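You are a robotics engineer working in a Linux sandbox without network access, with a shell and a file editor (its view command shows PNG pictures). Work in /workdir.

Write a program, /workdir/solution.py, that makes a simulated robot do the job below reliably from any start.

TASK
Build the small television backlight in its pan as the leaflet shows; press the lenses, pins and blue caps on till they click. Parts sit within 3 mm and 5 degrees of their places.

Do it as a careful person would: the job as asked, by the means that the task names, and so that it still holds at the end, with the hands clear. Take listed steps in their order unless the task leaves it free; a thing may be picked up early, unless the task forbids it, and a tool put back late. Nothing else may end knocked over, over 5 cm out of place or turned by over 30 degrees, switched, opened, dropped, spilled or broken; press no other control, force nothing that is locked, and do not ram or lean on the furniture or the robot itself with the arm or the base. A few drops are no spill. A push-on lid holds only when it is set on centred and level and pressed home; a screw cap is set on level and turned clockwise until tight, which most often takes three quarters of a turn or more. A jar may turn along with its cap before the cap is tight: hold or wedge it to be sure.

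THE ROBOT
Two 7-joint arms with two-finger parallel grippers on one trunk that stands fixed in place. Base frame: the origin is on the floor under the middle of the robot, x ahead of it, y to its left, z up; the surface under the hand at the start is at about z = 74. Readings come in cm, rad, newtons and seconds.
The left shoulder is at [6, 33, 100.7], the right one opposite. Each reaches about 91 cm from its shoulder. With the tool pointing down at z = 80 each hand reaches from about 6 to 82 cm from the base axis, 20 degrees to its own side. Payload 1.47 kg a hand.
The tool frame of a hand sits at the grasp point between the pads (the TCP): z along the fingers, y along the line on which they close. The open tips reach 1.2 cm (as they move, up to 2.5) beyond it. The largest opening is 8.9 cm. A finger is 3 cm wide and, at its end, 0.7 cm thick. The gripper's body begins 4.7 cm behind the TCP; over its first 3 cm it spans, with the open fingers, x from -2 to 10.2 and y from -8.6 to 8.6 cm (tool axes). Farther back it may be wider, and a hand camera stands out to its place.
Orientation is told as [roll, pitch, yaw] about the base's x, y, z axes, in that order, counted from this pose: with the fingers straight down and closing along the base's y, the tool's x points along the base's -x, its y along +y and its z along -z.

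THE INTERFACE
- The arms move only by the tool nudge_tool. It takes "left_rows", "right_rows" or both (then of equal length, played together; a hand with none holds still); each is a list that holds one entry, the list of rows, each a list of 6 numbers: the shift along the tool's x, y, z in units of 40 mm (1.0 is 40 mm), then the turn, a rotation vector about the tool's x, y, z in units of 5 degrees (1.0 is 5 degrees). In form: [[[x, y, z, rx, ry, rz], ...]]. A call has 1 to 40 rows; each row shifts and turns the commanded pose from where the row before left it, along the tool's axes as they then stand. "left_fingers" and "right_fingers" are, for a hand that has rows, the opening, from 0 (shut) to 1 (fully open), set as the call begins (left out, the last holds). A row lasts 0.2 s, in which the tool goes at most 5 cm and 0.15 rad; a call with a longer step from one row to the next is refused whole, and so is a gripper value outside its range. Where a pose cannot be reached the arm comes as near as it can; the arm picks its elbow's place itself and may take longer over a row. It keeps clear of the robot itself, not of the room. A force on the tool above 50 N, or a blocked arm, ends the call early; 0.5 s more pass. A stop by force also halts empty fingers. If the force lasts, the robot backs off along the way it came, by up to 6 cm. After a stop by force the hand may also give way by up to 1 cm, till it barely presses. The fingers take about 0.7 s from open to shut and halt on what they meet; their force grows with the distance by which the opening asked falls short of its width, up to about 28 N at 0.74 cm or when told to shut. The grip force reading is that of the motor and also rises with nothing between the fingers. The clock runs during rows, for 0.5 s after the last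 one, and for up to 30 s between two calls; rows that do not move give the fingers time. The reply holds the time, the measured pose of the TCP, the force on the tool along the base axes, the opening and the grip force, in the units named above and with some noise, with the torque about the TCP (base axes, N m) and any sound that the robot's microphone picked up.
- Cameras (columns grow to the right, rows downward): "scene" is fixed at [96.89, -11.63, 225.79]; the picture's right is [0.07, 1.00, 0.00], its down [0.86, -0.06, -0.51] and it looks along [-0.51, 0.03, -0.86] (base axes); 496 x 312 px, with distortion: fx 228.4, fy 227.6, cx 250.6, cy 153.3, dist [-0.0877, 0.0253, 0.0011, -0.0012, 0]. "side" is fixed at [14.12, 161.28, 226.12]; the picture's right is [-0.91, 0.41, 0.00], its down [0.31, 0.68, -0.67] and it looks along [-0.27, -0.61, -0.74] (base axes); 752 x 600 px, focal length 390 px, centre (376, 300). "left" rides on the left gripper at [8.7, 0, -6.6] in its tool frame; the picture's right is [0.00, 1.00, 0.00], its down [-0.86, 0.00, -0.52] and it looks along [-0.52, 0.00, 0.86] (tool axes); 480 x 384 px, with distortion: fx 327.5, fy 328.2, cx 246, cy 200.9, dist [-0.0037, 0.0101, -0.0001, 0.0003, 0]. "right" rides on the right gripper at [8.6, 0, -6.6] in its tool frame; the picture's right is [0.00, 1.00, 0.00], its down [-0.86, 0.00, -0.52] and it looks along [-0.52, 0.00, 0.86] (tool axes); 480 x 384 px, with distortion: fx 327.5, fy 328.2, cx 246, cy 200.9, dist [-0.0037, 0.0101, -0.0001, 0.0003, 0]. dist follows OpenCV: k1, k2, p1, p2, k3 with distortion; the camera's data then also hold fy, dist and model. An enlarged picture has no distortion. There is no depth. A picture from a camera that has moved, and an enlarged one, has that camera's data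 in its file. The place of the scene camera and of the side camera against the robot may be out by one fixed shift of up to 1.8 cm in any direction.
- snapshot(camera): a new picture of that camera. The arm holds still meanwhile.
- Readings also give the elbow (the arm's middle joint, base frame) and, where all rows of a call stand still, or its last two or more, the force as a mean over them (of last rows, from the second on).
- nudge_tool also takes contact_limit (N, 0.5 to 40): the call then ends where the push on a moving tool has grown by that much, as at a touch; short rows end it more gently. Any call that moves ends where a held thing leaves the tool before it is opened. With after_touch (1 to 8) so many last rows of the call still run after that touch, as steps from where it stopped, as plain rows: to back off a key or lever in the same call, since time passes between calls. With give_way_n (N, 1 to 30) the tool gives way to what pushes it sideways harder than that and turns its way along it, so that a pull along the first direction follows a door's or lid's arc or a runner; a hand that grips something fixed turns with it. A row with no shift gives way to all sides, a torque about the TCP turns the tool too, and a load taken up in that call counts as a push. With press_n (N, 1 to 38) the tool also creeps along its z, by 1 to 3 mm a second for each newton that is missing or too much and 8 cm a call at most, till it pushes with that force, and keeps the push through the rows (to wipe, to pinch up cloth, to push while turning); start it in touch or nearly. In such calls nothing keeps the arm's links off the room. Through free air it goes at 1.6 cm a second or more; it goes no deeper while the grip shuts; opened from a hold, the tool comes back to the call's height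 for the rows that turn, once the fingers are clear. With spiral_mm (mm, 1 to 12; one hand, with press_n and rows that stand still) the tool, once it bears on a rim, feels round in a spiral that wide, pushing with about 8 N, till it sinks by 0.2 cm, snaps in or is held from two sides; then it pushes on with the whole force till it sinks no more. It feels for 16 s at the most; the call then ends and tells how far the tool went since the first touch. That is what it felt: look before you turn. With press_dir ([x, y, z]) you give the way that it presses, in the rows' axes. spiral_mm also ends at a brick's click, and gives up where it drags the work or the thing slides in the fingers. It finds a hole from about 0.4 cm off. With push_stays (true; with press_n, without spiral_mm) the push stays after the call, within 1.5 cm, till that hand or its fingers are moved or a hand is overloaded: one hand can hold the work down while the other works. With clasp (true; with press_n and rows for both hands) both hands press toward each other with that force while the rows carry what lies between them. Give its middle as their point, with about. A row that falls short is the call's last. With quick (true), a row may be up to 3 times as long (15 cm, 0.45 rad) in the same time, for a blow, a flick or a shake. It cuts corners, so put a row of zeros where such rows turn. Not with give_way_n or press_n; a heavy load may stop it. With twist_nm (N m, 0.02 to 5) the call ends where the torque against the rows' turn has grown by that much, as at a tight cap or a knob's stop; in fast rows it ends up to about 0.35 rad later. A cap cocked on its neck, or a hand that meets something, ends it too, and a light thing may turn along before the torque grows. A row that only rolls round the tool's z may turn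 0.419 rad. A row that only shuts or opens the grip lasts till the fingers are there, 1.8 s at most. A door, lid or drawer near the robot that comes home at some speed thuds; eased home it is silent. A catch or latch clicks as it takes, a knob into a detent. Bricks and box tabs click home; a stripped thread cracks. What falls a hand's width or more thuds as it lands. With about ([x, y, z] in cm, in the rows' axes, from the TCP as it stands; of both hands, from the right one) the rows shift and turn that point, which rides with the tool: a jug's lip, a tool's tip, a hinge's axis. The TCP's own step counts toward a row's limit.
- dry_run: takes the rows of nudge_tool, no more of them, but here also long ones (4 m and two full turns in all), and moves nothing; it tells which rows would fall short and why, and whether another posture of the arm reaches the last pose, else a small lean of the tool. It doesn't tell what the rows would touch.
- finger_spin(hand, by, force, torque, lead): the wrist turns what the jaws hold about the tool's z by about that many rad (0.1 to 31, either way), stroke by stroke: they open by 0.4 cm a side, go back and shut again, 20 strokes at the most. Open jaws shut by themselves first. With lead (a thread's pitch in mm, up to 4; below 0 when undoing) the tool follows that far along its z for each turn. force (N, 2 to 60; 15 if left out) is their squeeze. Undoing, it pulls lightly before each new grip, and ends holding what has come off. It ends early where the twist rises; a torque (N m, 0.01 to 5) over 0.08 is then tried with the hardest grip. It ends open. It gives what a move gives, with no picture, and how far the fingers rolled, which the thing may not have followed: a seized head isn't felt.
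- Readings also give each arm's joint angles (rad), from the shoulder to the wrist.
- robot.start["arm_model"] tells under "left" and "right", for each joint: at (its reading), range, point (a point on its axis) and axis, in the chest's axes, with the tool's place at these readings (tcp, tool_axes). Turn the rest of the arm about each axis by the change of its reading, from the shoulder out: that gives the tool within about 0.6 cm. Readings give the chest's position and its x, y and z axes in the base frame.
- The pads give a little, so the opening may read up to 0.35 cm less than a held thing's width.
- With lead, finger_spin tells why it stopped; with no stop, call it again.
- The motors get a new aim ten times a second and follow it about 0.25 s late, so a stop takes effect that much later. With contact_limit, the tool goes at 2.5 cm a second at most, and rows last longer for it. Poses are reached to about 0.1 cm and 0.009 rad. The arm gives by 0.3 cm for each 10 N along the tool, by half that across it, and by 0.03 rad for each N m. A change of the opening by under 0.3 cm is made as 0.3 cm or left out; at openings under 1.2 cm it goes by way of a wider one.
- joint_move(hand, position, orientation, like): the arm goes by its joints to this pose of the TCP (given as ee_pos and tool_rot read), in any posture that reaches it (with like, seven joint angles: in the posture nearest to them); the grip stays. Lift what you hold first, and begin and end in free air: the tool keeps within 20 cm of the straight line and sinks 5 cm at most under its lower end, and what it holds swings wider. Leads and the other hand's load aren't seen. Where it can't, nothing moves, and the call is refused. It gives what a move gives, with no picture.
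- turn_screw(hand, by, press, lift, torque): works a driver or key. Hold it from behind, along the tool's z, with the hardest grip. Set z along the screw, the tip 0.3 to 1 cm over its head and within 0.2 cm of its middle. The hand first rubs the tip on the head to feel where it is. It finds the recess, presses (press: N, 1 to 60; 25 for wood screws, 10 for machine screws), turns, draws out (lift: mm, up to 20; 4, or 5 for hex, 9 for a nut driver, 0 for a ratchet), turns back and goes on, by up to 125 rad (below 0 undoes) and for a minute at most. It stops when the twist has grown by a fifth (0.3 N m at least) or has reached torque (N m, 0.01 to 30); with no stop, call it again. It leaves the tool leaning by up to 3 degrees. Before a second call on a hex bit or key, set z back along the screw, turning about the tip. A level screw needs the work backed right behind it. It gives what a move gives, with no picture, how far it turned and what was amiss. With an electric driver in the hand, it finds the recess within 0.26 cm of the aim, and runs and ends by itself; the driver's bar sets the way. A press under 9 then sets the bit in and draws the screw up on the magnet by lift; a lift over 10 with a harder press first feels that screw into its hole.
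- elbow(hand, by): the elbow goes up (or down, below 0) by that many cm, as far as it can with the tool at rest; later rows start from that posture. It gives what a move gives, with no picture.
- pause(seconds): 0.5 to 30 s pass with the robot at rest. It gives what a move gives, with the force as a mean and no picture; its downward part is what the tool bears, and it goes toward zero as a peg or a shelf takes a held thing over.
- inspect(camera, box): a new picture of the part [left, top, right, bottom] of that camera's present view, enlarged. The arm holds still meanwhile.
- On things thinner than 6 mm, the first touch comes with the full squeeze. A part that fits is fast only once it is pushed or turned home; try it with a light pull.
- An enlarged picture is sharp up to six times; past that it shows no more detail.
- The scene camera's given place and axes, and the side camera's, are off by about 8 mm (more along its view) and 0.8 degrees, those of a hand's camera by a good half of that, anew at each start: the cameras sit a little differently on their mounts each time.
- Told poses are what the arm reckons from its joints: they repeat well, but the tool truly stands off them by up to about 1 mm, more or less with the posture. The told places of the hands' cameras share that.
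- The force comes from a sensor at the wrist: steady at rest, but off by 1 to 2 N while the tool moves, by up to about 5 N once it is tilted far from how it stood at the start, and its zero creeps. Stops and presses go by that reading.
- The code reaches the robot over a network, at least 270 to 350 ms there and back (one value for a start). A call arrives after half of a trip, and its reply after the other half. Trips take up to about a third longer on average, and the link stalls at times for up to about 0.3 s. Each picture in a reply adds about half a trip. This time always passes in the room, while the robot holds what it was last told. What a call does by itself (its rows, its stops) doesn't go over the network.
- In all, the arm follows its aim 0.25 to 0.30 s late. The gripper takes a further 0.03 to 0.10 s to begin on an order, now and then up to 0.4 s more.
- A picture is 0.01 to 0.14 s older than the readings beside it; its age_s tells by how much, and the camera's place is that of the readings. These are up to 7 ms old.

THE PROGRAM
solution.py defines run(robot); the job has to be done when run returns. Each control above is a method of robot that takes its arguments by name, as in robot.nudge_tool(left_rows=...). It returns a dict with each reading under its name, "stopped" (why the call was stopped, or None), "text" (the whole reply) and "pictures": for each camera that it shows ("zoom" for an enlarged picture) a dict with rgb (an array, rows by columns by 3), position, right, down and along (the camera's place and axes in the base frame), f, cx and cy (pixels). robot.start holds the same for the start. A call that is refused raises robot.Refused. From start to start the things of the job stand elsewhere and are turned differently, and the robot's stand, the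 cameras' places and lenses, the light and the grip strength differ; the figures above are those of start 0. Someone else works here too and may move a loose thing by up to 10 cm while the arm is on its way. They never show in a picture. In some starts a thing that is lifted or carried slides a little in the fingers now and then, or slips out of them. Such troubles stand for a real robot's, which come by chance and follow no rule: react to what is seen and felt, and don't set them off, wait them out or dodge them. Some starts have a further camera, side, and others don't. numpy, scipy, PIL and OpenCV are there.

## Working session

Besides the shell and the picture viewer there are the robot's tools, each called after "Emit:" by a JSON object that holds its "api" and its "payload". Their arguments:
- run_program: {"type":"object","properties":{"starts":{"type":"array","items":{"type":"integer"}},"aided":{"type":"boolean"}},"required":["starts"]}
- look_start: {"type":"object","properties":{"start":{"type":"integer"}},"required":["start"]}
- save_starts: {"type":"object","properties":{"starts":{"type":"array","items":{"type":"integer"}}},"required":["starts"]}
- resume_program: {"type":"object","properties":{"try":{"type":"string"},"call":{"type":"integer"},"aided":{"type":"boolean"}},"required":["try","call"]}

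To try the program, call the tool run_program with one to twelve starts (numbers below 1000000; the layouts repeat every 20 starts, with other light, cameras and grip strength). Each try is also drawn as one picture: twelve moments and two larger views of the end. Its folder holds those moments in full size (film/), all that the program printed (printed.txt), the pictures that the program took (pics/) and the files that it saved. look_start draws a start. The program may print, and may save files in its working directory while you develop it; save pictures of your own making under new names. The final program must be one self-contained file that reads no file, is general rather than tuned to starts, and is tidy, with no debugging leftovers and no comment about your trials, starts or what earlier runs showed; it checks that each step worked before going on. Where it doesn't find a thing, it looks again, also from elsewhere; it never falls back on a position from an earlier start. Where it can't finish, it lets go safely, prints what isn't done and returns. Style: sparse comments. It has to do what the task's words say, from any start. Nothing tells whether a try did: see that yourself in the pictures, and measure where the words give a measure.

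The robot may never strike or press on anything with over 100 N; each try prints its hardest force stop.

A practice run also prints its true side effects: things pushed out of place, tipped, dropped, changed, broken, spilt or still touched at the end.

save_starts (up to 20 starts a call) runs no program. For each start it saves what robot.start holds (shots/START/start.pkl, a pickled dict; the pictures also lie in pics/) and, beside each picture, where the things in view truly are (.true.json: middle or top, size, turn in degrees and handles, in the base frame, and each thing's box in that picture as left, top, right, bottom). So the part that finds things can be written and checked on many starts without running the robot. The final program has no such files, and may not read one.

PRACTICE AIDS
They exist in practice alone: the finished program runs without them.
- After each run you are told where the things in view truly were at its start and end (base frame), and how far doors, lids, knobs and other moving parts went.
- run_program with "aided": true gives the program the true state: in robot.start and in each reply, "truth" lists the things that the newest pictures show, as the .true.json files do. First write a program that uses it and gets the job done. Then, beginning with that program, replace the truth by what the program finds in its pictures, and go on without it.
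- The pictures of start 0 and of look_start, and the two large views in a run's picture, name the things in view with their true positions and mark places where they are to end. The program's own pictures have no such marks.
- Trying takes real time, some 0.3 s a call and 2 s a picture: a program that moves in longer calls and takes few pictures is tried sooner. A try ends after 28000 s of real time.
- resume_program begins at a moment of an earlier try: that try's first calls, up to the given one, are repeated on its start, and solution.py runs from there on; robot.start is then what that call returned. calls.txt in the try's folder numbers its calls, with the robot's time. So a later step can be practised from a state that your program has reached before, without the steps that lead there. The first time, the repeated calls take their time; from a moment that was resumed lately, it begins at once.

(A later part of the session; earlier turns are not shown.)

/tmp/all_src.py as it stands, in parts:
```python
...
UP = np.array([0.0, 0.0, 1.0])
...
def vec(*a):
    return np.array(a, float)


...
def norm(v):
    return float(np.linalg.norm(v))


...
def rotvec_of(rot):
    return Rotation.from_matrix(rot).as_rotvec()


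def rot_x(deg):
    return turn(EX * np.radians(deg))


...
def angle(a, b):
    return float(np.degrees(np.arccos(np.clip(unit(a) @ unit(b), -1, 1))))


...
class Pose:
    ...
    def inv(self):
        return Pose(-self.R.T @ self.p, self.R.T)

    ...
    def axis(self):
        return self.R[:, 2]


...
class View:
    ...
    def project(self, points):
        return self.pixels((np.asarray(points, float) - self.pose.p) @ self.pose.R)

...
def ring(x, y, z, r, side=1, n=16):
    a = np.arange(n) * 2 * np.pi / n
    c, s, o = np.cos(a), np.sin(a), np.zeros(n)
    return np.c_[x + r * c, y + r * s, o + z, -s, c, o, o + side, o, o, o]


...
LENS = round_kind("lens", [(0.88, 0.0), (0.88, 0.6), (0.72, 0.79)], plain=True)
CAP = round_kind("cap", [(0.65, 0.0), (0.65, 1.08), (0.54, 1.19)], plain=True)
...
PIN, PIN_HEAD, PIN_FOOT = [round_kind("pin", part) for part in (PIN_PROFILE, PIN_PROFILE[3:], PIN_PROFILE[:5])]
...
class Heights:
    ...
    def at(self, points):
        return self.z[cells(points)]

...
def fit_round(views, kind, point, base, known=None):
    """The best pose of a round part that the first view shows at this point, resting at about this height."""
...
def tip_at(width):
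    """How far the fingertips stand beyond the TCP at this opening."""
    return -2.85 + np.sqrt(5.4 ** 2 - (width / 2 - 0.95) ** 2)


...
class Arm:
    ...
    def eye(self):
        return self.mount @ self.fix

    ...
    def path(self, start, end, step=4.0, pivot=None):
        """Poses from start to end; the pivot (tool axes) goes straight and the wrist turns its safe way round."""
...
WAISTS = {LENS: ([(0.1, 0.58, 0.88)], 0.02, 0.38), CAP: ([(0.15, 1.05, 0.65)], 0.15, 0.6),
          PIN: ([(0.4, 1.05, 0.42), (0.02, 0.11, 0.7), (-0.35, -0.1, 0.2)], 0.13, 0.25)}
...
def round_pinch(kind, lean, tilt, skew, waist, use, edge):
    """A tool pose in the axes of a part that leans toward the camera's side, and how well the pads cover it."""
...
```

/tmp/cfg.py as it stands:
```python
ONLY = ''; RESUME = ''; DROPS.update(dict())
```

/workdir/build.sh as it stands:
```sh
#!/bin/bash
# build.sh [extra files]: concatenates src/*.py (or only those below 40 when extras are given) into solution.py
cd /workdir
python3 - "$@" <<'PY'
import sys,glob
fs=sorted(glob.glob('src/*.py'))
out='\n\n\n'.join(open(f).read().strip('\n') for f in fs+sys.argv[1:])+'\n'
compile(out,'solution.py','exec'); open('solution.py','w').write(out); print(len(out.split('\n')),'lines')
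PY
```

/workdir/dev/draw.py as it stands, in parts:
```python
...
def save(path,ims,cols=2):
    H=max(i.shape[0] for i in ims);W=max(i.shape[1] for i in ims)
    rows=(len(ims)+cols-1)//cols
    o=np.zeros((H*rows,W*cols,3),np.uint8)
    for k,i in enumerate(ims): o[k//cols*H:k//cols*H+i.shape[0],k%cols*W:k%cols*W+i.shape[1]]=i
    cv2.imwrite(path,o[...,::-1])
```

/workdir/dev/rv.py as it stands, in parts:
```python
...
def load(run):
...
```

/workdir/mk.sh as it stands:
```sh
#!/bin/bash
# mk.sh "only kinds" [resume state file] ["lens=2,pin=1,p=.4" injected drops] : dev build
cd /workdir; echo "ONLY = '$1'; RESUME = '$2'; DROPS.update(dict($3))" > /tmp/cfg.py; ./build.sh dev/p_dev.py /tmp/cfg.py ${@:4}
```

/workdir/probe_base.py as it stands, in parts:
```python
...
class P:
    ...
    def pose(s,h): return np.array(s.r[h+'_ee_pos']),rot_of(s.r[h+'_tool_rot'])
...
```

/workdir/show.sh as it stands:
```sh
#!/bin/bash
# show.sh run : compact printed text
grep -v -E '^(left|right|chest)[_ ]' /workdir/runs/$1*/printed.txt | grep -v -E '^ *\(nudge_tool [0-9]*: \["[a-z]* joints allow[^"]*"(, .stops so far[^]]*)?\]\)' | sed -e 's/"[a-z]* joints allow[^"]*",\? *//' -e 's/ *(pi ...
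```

View /workdir/runs/022_start69/film.png

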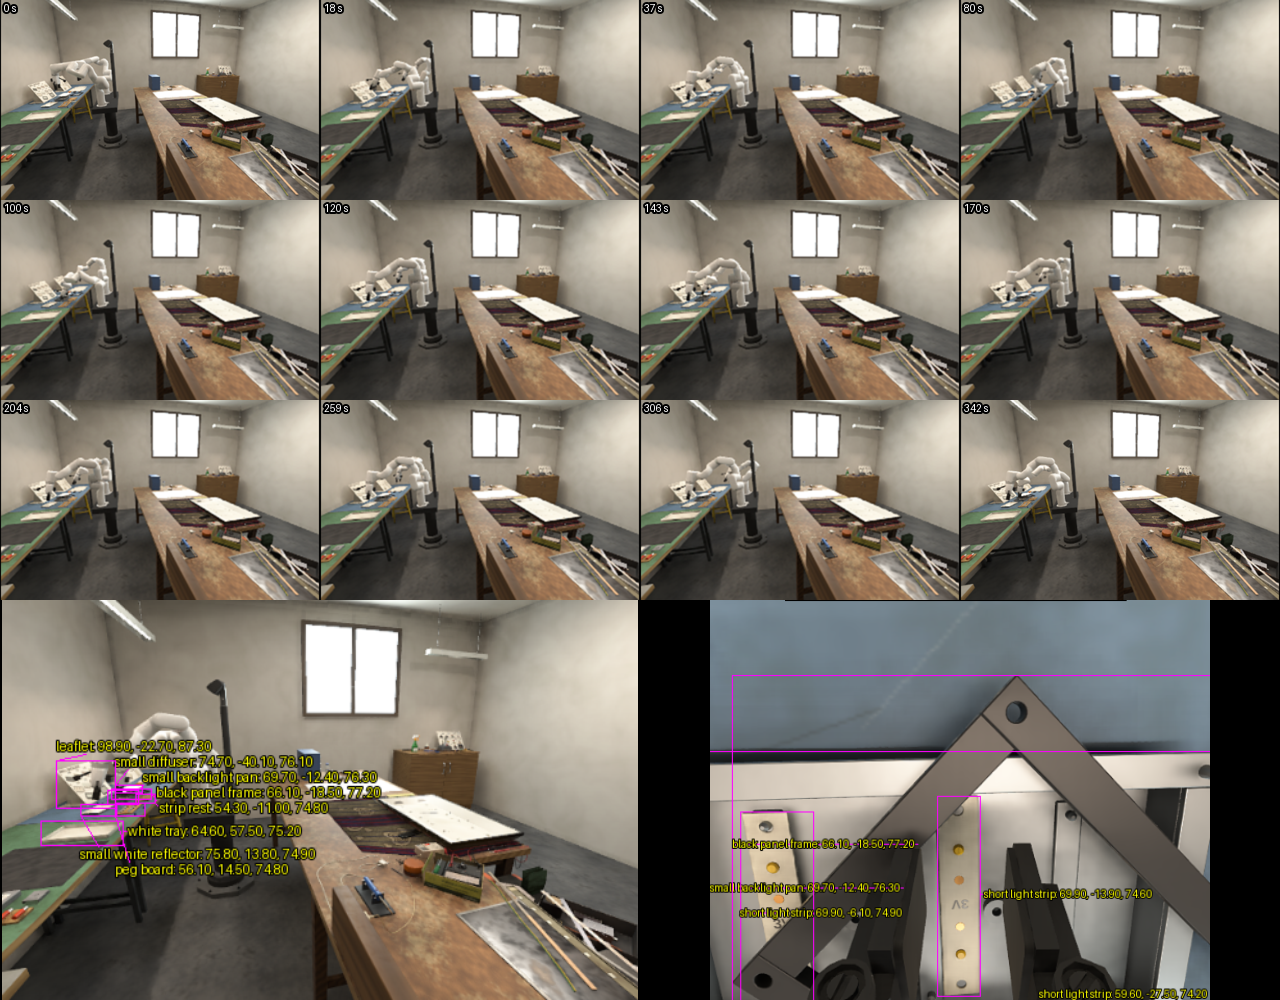

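```bash
cd /workdir && python3 dev/rv.py 022_start69 3 1.0 18 19 20 21 22 23
```

```text
(no output)
```

View /workdir/out/m.png

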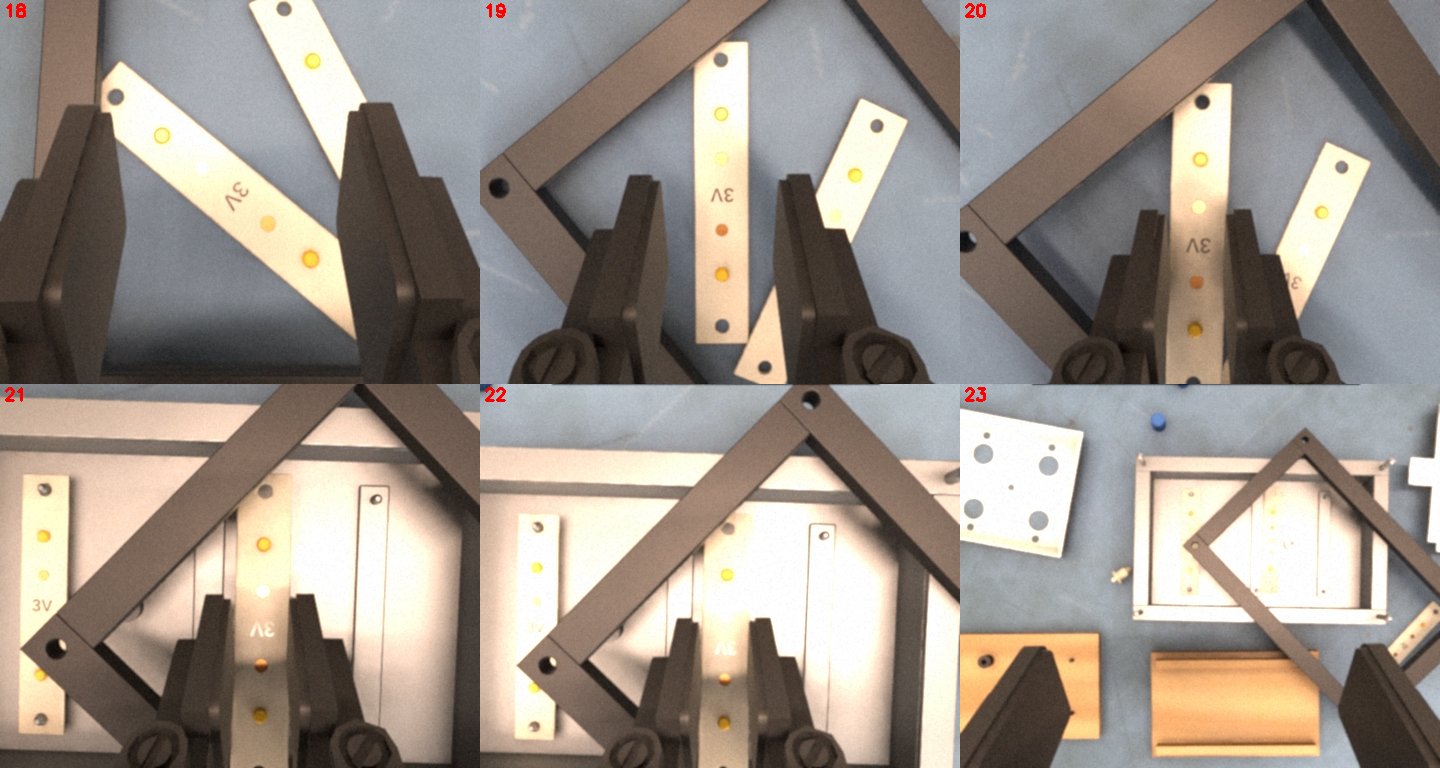

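```bash
cd /workdir && python3 dev/rv.py 022_start71 4 0.8 80 81 83 84 85 88 91 92; ./show.sh 022_start71 | awk '/349 t/{f=1} /375 t/{f=0} f' | cut -c1-170; ./show.sh 022_start72 | awk '/done 1$/{f=1} /done 3/{f=0} f' | cut -c1-150;
```

```text
## checkpoint 349 t 650 done 10
#80 #81 round .59 106 .58 [ 61.5 -55.19 74.43] [ 61.51 -55.18 74.43]
 pick pin right turn 9.9 [ 62.8 -55. 76.6] [ 9. -. .]
 short .04 False width .84 [.5 .4 .6]
#82 hold firm .68 [-.22 -.04 . ] .0 loose .71 [-.02 -.01 .1 ] [-.04 5.4 .17]
 set down [ 63.01 -53.56 77.11] [-90. 68. .] 38.22
## checkpoint 365 t 682 done 10
#83 #84 round .0 39 .0 [ 63.54 -53.95 75.02] [ 63.59 -53.87 74.93]
pin: it isn't where it was seen
#85 #86 #87 search pin [(array([ 62.9, -56.6, 74.6]), np.float64(.76))]
## checkpoint 47 t 98 done 1
 untangle [-2.59 -.24 2.05 2.02 .36 .78 -.38]
#17 #18 strip .94 2 [57.24 .05 75.25] 5.28
 level .73 [57.26 .04 75.4 ]
#19 strip .86 2 [57.26 .04 75.3 ] 5.66
 level .67 [57.28 .01 75.4 ]
 pick strip left fit 1.2 [56.7 2.4 77.8] [-77. 35. 1.]
 short -.02 False width 1.81 [-.3 -.4 .4]
#20 hold firm .83 [ .08 -.1 . ] 1.44 loose .90 [ .1 -.1 -.02] [ 8.38 -.75 3.02]
#21 hold firm .71 [-.01 -.01 . ] -.36 loose .82 [ .01 .02 -.06] [ 8.17 -1.72 4.88]
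#22 pan .93 [.13 .28 .09] .19 .06
 aim [ 4. 30. -11.] [ .02 -.05 .12] [-.11 .03 .1 ]
 sway .47 [-1.1 -.4 3.9]
 down .47 [-.6 -.4 .4]
#23 hold firm .82 [-.01 -.04 . ] -.57 loose .83 [-.01 -.04 -.01] [ .41 -.63 .88]
 set down [48.67 7.32 76.72] [-90. 30.12 -11.45] .00
## checkpoint 80 t 161 done 1
#24 #25 strip .89 2 [47.81 4.85 73.87] 1.91
 level .74 [47.8 4.85 74. ]
strip: there is no room for the fingers
## checkpoint 85 t 173 done 1
#26 #27 strip .87 2 [ 56.17 -26.41 73.91] 2.10
 level .84 [ 56.17 -26.41 74. ]
 pick strip right fit 4.0 [ 54.3 -27.4 76.8] [28. 29. .]
 short .09 True width 1.81 [-1.2 -.1 5.2]
#28 hold firm .79 [.06 .01 . ] -1.7 loose .90 [ .05 .01 -.13] [ .66 -.54 2.33]
#29 hold firm .80 [-. -.01 . ] .05 loose .80 [ .01 -.01 .09] [.36 1.04 .13]
#30 pan .92 [-.1 -.32 -.05] -.31 .21
 aim [ 3. 30. -2.] [-.07 .02 .09] [ .12 -.01 -. ]
 sway .43 [-1.1 -1.3 1.3]
 down .42 [-.6 -.8 .8]
#31 hold firm .77 [-.01 -.01 . ] .05 loose .77 [-. -.01 -.05] [ .55 -.51 .15]
#32 hold firm .77 [.01 . . ] -.03 loose .78 [.02 .01 .05] [1.62 .37 .94]
#33 pan .93 [ . .02 -.09] -.04 .14
 aim [ 3. 30. -2.] [ .07 .03 -.03] [ .12 -.01 .06]
 sway .49 [-1.6 -.7 2.4]
 down .49 [-2.8 -.9 1.9]
#34 hold firm .78 [-. -. .] .16 loose .77 [ . -. -.01] [ .57 -.1 .04]
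#35 hold firm .80 [-. .01 . ] -.08 loose .79 [-. .01 -. ] [ .69 -.05 .38]
#36 pan .93 [-.01 -.04 -.09] .0 .13
 aim [ 3. 30. -2.] [ .01 .04 -.02] [.07 .1 .17]
 sway .15 [-.6 -2.8 2.4]
 down .11 [-.2 -2.6 1.5]
#37 seated .67 pan .92 [[.04, .03, .02], [.04, .02, .05], [-.0, .04, -.28], [-.0, .03, -.25]]
## checkpoint 126 t 239 done 2
#38 untangle [ .48 .19 .06 2.25 2.62 .04 -2.66]
#39 strip .92 2 [47.99 5.22 73.91] .90
 level .91 [48. 5.22 74. ]
#40 strip .61 2 [47.97 5.22 73.8 ] 2.65
 level .55 [48. 5.22 74. ]
 pick strip right fit 2.5 [47.9 3.5 76.7] [85. 22. .]
 short .08 True width 1.76 [-2.5 -1. 5. ]
#41 hold firm .48 [-.03 .06 . ] -.84 loose .93 [-.06 -.38 -.13] [ .6 -.09 1.08]
#42 hold firm .82 [-.01 -.01 . ] .18 loose .87 [-.03 -.02 -.11] [-.63 -1.08 -.2 ]
#43 pan .89 [.01 .02 .01] .02 .16
 aim [ 1. 22. -1.] [-.01 .01 -.02] [-.15 .02 .1 ]
 sway .06 [-.5 -2.4 1.2]
 down .04 [-.2 -2.3 .9]
#44 seated .74 pan .90 [[.05, .07, -.03], [.05, .06, -.01], [.02, .07, -.32], [.02, .06, -.3]]
```

View /workdir/out/m.png

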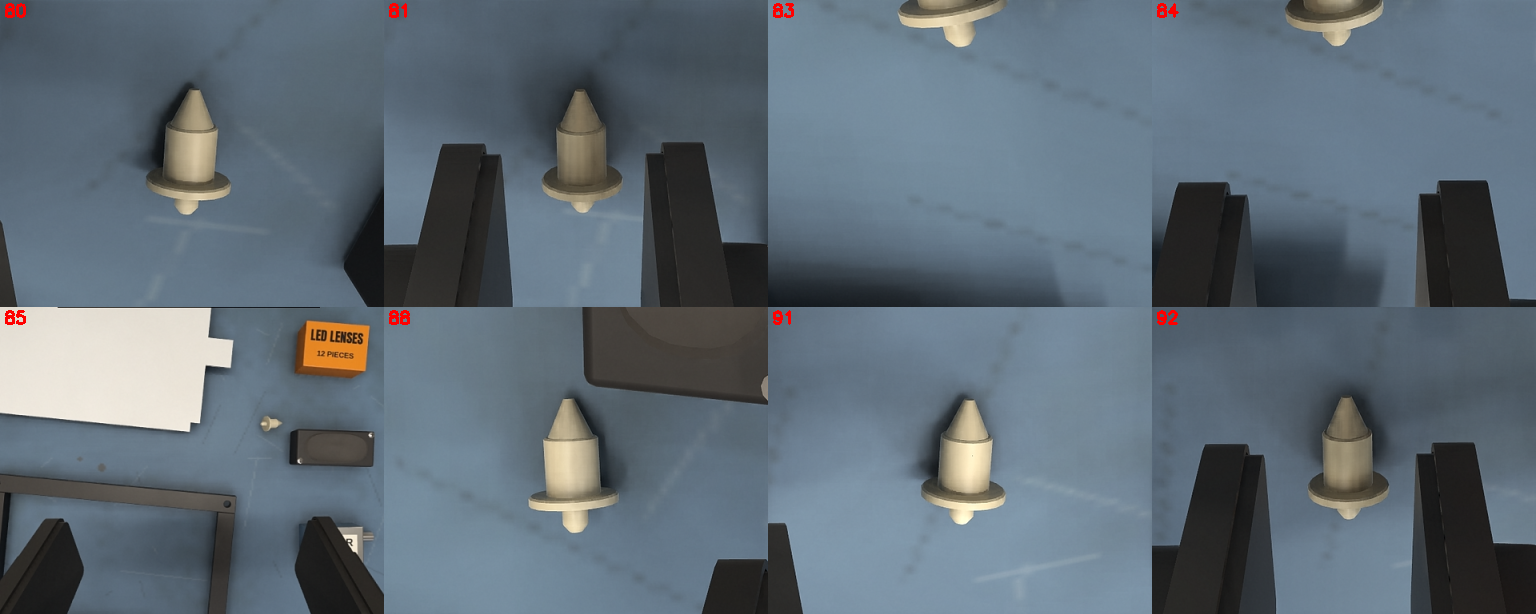

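```bash
cd /workdir && grep -h "pan found" runs/02*/printed.txt | cut -c1-90; cat > /tmp/x.py <<'E'
_read = Arm.read
def read(self, reply):
    _read(self, reply)
    if hasattr(self, "goal"):
        print("  miss", self.at(vec(0,0,2.5)) - self.goal(vec(0,0,2.5)), np.degrees(rotvec_of(self.at.R @ self.goal.R.T)).round(1), self.at(vec(0,0,2.5)), self.force, self.joints, [l[:200] for l in reply["text"].splitlines() if "joints allow" in l])
Arm.read = read
PATIENCE = 1
E
./mk.sh "lens" /workdir/runs/022_start72/state_199.pkl "" /tmp/x.py
```

```text
      pan found 0.57 [0.05 0.15 0.09] 91.35568412953268
      pan found 0.54 [0.13 0.06 0.11] 91.32267713624387
      pan found 0.53 [-0.02  0.08  0.09] 90.82896503886408
      pan found 0.63 [-0.01  0.03  0.05] 91.19027976641623
      pan found 0.57 [-19.4   21.8   -0.05] -0.1741022716057458
      pan found 0.91 [-1.14  0.14 -0.07] 95.3118232361922
      pan found 0.87 [-1.36  0.05 -0.08] 97.08572960095361
2143 lines
```

Emit:
{"api": "resume_program", "payload": {"try": "022_start72", "call": 199}}

```text
start 72: the program ran to its end; ended at 521 s after 83 calls; force stops 0; side effects: none; picture: runs/023_start72/film.png
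truly, at the start (base frame, cm): small backlight pan middle [70.1, -11.0, 76.3], turned -90.0 degrees; short light strip middle [56.4, -26.4, 74.2], turned 118.0 degrees; short light strip middle [57.2, -0.2, 75.4], turned -166.0 degrees; short light strip middle [52.6, -8.1, 75.5], turned -42.0 degrees; small white reflector middle [86.1, 22.2, 74.9], turned 177.0 degrees; small diffuser middle [76.2, -38.3, 76.1], turned -86.0 degrees; black panel frame middle [55.6, -44.6, 74.4], turned 81.0 degrees; round lens middle [53.6, 24.5, 75.8], turned -90.0 degrees; round lens middle [53.6, 20.5, 75.8], turned -90.0 degrees; round lens middle [53.6, 16.5, 75.8], turned -90.0 degrees; round lens middle [58.6, 24.5, 75.8], turned -90.0 degrees; round lens middle [58.6, 20.5, 75.8], turned -90.0 degrees; round lens middle [58.6, 16.5, 75.8], turned -90.0 degrees; support pin middle [72.6, 9.0, 74.5], turned -83.0 degrees; support pin middle [46.9, 16.2, 74.5], turned -162.0 degrees; blue push cap middle [47.6, 13.2, 74.6], turned -52.0 degrees
truly, at the end (base frame, cm): small backlight pan middle [69.9, -10.9, 76.3], turned -90.0 degrees; short light strip middle [69.8, -17.3, 74.9], turned 90.0 degrees; small white reflector middle [86.1, 22.2, 74.9], turned 177.0 degrees; small diffuser middle [76.2, -38.3, 76.1], turned -86.0 degrees; black panel frame middle [55.6, -44.6, 74.4], turned 81.0 degrees; round lens middle [60.5, 23.6, 75.7], turned -98.0 degrees; support pin middle [46.9, 16.2, 74.5], turned -162.0 degrees; blue push cap middle [47.6, 13.2, 74.6], turned -52.0 degrees; blue push cap middle [66.9, 23.9, 74.6], turned -140.0 degrees; peg board middle [56.1, 14.6, 74.8], turned -90.0 degrees; silver tuner middle [56.6, -63.1, 74.8], turned -90.0 degrees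; black loudspeaker middle [65.6, -62.5, 74.9], turned -92.0 degrees; orange lens pack middle [74.6, -62.5, 75.0], turned -95.0 degrees; white spares box inner wall middle [67.1, -73.7, 74.1], turned to 0.0 degrees (shut 90.0, open 0.0); white spares box right front ear middle [56.0, -79.1, 74.1], turned to -0.0 degrees (shut 90.0, open 0.0); white spares box wall top middle [67.1, -76.4, 74.1], turned to -0.0 degrees (shut 90.0, open 0.0)
truly, parts that move: white spares box inner wall turns from 90 (shut) to 0 (open) degrees: 0 at the start, 0 to 0 on the way, 0 at the end; white spares box right front ear turns from 90 (shut) to 0 (open) degrees: -0 at the start, -0 to -0 on the way, -0 at the end; white spares box wall top turns from 90 (shut) to 0 (open) degrees: -0 at the start, -0 to -0 on the way, -0 at the end
                                                                                                                                                                                                                                                                                                                                                                                                                                                                                                                                                                                                                                                                                                                                                                                                                                                                                                                                                                                                                                                                                                                                                                                                                                                                                                                                                                                                                                                                                                                                                                                                                             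                                                                                                                                                                                                                                                                                                                                                                                                                                                                                                                                                                                                                                                                                                                                                                                                                                                                                        END {'lens': 1, 'reflector': 1, 'pin': 2, 'diffuser': 1, 'frame': 1, 'cap': 4}
```

```bash
cd /workdir; head -32 runs/023_start72/printed.txt | cut -c1-300
```

```text
  miss [ 0.07 -0.06  0.19] [-0.1  0.2  0. ] [59.44 25.62 79.98] [ 0.  -0.1  0.2] [ 1.25  1.18 -0.82  1.03  0.99  0.81 -0.42] ["right joints allow a turn about the tool's z of: [3.491, -2.793]"]
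         (pic 1 call 201)
   pick lens right fit 2.5 [58.7 24.6 78.5] [48. 25.  0.]
  miss [ 0.   -0.01  0.07] [ 0.   0.3 -0. ] [59.4  25.38 79.85] [-0.4  0.3  0.1] [ 1.26  1.17 -0.82  1.05  1.    0.81 -0.43] ["right joints allow a turn about the tool's z of: [3.491, -3.316]"]
  miss [ 0.01 -0.07  0.11] [0.  0.3 0.1] [59.41 25.32 77.09] [-0.3  0.2  0.3] [ 1.24  1.21 -0.79  1.05  1.01  0.76 -0.45] ["right joints allow a turn about the tool's z of: [3.491, -3.316]"]
  miss [ 0.03 -0.06  0.18] [0.1 0.2 0.1] [59.44 25.32 76.34] [-0.6  0.3  0.3] [ 1.24  1.22 -0.78  1.04  1.01  0.75 -0.45] ["right joints allow a turn about the tool's z of: [3.491, -3.316]"]
  miss [-0.01 -0.02  0.23] [0.1 0.2 0.1] [59.4  25.36 76.39] [-1.1  0.4  1.5] [ 1.24  1.22 -0.78  1.04  1.01  0.75 -0.45] ["right joints allow a turn about the tool's z of: [3.491, -3.316]"]
      short 0.12 False width 0.00 [-1.1  0.4  1.5]
  miss [-0.    0.04  0.53] [0.1 0.1 0.1] [59.4  25.42 76.69] [-1.3  0.4  3.7] [ 1.24  1.22 -0.78  1.05  1.01  0.75 -0.45] ["right joints allow a turn about the tool's z of: [3.491, -3.316]"]
  miss [ 0.   -0.09  0.19] [0.  0.3 0.1] [59.4  25.3  79.85] [-0.5  0.3 -0.1] [ 1.25  1.16 -0.8   1.06  0.97  0.79 -0.43] ["right joints allow a turn about the tool's z of: [3.491, -3.316]"]
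lens: the fingers didn't close on it
## checkpoint 207 t 396 done 5
  miss [ 0.14 -0.06  0.05] [ 0.   0.3 -0. ] [54.51 25.62 79.81] [-0.1  0.1  0. ] [ 1.41  1.07 -0.83  1.28  1.01  0.72 -0.45] ["right joints allow a turn about the tool's z of: [3.491, -3.491]"]
         (pic 2 call 209)
   pick lens right fit 2.5 [53.7 24.6 78.5] [48. 25.  0.]
  miss [ 0.04 -0.03  0.18] [0.1 0.2 0.1] [54.45 25.35 79.96] [-0.4  0.3  0.2] [ 1.42  1.06 -0.83  1.3   1.01  0.72 -0.46] ["right joints allow a turn about the tool's z of: [3.491, -3.491]"]
  miss [ 0.02 -0.04  0.21] [0.1 0.2 0.1] [54.43 25.34 77.19] [-0.5  0.2  0.2] [ 1.4   1.1  -0.79  1.29  1.03  0.67 -0.48] ["right joints allow a turn about the tool's z of: [3.491, -3.491]"]
  miss [-0.07  0.04  0.19] [0.2 0.  0.3] [54.32 25.46 76.98] [-0.2  0.3  0.3] [ 1.41  1.1  -0.79  1.3   1.03  0.66 -0.48] ["right joints allow a turn about the tool's z of: [3.491, -3.491]"]
  miss [-0.01  0.01  0.23] [0.2 0.  0.3] [54.38 25.43 76.32] [-0.3  0.2  0.2] [ 1.4   1.11 -0.78  1.29  1.03  0.65 -0.48] ["right joints allow a turn about the tool's z of: [3.491, -3.491]"]
  miss [ 0.01 -0.    0.26] [ 0.1 -0.1  0.2] [54.4  25.42 76.35] [-0.2 -0.1  0.6] [ 1.4   1.11 -0.78  1.29  1.03  0.65 -0.48] ["right joints allow a turn about the tool's z of: [3.491, -3.491]"]
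      short 0.07 False width 1.76 [-0.2 -0.1  0.6]
  miss [-0.02 -0.    0.24] [ 0.1 -0.1  0.2] [54.37 25.42 78.33] [-0.4  0.2  0.1] [ 1.41  1.08 -0.79  1.3   1.01  0.67 -0.47] ["right joints allow a turn about the tool's z of: [3.491, -3.491]"]
         (pic 3 call 216)
      hold firm 0.91 [-0.06  0.    0.  ] 0.0 loose 0.91 [-0.07 -0.   -0.02] [0. 0. 0.]
  miss [-0.05  0.04  0.1 ] [0.2 0.3 0.1] [71.92 -4.8  79.28] [-0.5  0.4  0.1] [ 1.1   1.   -0.91  1.53  1.11  0.65 -0.52] ["right joints allow a turn about the tool's z of: [3.665, -3.665]"]
  miss [-0.02 -0.02  0.1 ] [0.1 0.3 0.1] [71.95 -4.85 78.1 ] [-0.5  0.1  0. ] [ 1.1   1.03 -0.91  1.52  1.15  0.65 -0.53] ["right joints allow a turn about the tool's z of: [3.665, -3.665]"]
         (pic 4 call 219)
      hold firm 0.84 [-0.  0.  0.] 0.0 loose 0.84 [-0.01 -0.   -0.03] [0. 0. 0.]
         (pic 5 call 220)
      pan 0.90 [-0.12  0.03 -0.08] 0.05 0.16
      seat 0.80 [ 0. -0.  0.]
  miss [-0.03 -0.09  0.11] [0.2 0.2 0.1] [73.73 -4.27 76.12] [-0.3  0.1  0.2] [ 1.03  1.11 -0.87  1.42  1.15  0.65 -0.51] ["right joints allow a turn about the tool's z of: [3.491, -3.665]"]
```

```bash
cd /workdir/dev && cat > /tmp/t.py <<'E'
import sys; sys.path.insert(0,'/workdir/dev')
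from shapefit import *
for kind in (LENS,CAP,PIN):
  for tilt in (0,7,15,25,32,39):
    tool,cover=round_pinch(kind,0,tilt,0,0,"fit",0)
    w=2*WAISTS[kind][0][0][2]; t=tip_at(w)
    c=tool([(-1.5,0,t),(1.5,0,t)])
    zs=np.arange(-.5,1.5,.01); q=tool.inv()(np.outer(zs,UP)); ins=(np.abs(q[:,0])<1.5)&(q[:,2]<t)
    print(kind.name,tilt,round(cover,2),'corner',c[0].round(2),'covered from',zs[ins].min().round(2),'to',zs[ins].max().round(2))
E
python3 /tmp/t.py; cd ..; grep -h -A1 "pick lens.* fit" runs/02[0-2]*/printed.txt | grep short | awk '{print $2,$5}' | sort -n | awk '{printf "%s:%s ",$1,$2}' | cut -c1-1500
```

```text
lens 0 0.21 corner [-1.5   0.    0.12] covered from 0.12 to 1.49
lens 7 0.17 corner [-0.36  0.    0.13] covered from 0.17 to 1.49
lens 15 0.14 corner [-0.21  0.    0.13] covered from 0.2 to 1.49
lens 25 0.12 corner [-0.11  0.    0.15] covered from 0.21 to 1.49
lens 32 0.12 corner [-0.04  0.    0.14] covered from 0.17 to 1.49
lens 39 0.13 corner [-0.02  0.    0.14] covered from 0.15 to 1.49
cap 0 0.25 corner [-1.5   0.    0.25] covered from 0.25 to 1.49
cap 7 0.23 corner [-0.34  0.    0.26] covered from 0.3 to 1.49
cap 15 0.21 corner [-0.26  0.    0.26] covered from 0.34 to 1.49
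cap 25 0.2 corner [-0.13  0.    0.27] covered from 0.34 to 1.49
cap 32 0.2 corner [-0.1   0.    0.27] covered from 0.34 to 1.49
cap 39 0.2 corner [-0.01  0.    0.27] covered from 0.28 to 1.49
pin 0 0.35 corner [-1.5   0.    0.23] covered from 0.23 to 1.49
pin 7 0.32 corner [-0.4   0.    0.24] covered from 0.29 to 1.49
pin 15 0.31 corner [-0.26  0.    0.24] covered from 0.32 to 1.49
pin 25 0.29 corner [-0.16  0.    0.26] covered from 0.34 to 1.49
pin 32 0.29 corner [-0.1   0.    0.25] covered from 0.32 to 1.49
pin 39 0.29 corner [-0.06  0.    0.25] covered from 0.3 to 1.49
-0.11:1.72 -0.09:1.71 -0.09:1.76 -0.08:1.75 -0.08:1.77 -0.07:1.73 -0.07:1.76 -0.06:1.76 -0.06:1.76 -0.06:1.77 -0.05:1.73 -0.05:1.76 -0.05:1.76 -0.05:1.76 -0.04:1.71 -0.04:1.71 -0.04:1.76 -0.04:1.77 -0.04:1.77 -0.03:1.73 -0.03:1.75 -0.03:1.76 -0.03:1.76 -0.03:1.77 -0.03:1.77 -0.02:1.71 -0.02:1.75 -0.02:1.75 -0.02:1.76 -0.02:1.76 -0.02:1.76 -0.02:1.81 -0.01:1.72 -0.01:1.72 -0.01:1.76 -0.01:1.77 -0.01:1.77 -0.01:1.77 -0.01:1.77 -0.01:1.77 -0.00:1.72 -0.00:1.76 -0.00:1.77 -0.00:1.77 0.00:1.75 0.00:1.77 0.00:1.77 0.01:1.71 0.01:1.72 0.01:1.76 0.01:1.76 0.01:1.76 0.01:1.77 0.01:1.77 0.01:1.77 0.02:1.71 0.02:1.73 0.02:1.75 0.02:1.76 0.02:1.77 0.02:1.77 0.03:1.71 0.03:1.73 0.03:1.76 0.03:1.76 0.03:1.76 0.03:1.76 0.04:1.73 0.04:1.75 0.04:1.76 0.04:1.77 0.05:1.63 0.05:1.75 0.05:1.77 0.05:1.77 0.05:1.77 0.05:1.77 0.06:1.71 0.06:1.76 0.07:1.75 0.07:1.75 0.07:1.76 0.07:1.76 0.08:1.73 0.08:1.75 0.10:1.76 0.10:1.77 0.12:1.71 0.13:0.00 0.13:1.71 0.50:0.00 1.34:2.73 
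```

```bash
cd /workdir/dev && cat draw.py; cat > /tmp/t.py <<'E'
import sys; sys.path.insert(0,'/workdir/dev')
from rv import *
ims=[]
for run,ks,p,rot in (('022_start68',(62,63),(60.02,-33.85,74.0),np.eye(3)),('022_start72',(68,69,70),(57.24,25.7,75.7),None),('022_start72',(82,83),(54.19,23.79,75.4),np.eye(3)),('022_start72',(72,),(55.29,-28.25,74.0),np.eye(3))):
    V=load(run); vs=[V[k] for k in ks]
    f=fit_round(vs,LENS,vec(*p)+(0.4*UP if rot is not None else 0),p[2] if rot is not None else 74.8); print(f.p,angle(f.axis,UP),f.score)
    if f.axis[2]<-.9: f=f@Pose(.79*UP,rot_x(180))
    for v in vs:
        c=v.project(f(LENS.middle)); s=v.f[0]/norm(v.pose.p-f.p)*1.25; z=190/s
        M=np.array([[z,0,190-z*c[0]],[0,z,190-z*c[1]]]); im=cv2.warpAffine(v.rgb,M,(380,380),flags=cv2.INTER_CUBIC)
        im=np.clip((im.astype(float)-60)*1.4,0,255).astype(np.uint8)
        for r,h,col in ((.88,0,(255,0,0)),(.88,.6,(0,200,0)),(.72,.79,(0,0,255))):
            for q in v.project(f(ring(0,0,h,r,n=14)[:,:3])): cv2.circle(im,tuple(np.round(M@[*q,1]).astype(int)),1,col,-1)
        ims.append(im)
save('/workdir/out/m.png',ims,4)
E
python3 /tmp/t.py
```

```text
import numpy as np, cv2
def overlay(view, items, scale=2, crop=None):
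    im=cv2.resize(view.rgb,None,fx=scale,fy=scale,interpolation=cv2.INTER_CUBIC)
    for shape,pose in items:
        rows=shape.edges(pose.inv()(view.pose.p))
        uv=view.project(pose(rows[:,:3]))
        for u,v in uv:
            if abs(u)<3000 and abs(v)<3000: cv2.circle(im,(int(((u+.5)*scale-.5)*16),int(((v+.5)*scale-.5)*16)),14,(255,0,0),-1,cv2.LINE_AA,4)
    return im
def save(path,ims,cols=2):
    H=max(i.shape[0] for i in ims);W=max(i.shape[1] for i in ims)
    rows=(len(ims)+cols-1)//cols
    o=np.zeros((H*rows,W*cols,3),np.uint8)
    for k,i in enumerate(ims): o[k//cols*H:k//cols*H+i.shape[0],k%cols*W:k%cols*W+i.shape[1]]=i
    cv2.imwrite(path,o[...,::-1])
[ 60.03  -33.862  74.585] 178.16270879739002 0.8794866145776913
[57.538 25.424 75.664] 88.48595903826791 0.716795637462714
[54.112 23.937 75.178] 24.982125195441387 0.9216300422757138
[ 55.285 -28.229  73.893] 5.263486763367037 0.8831483297024113
```

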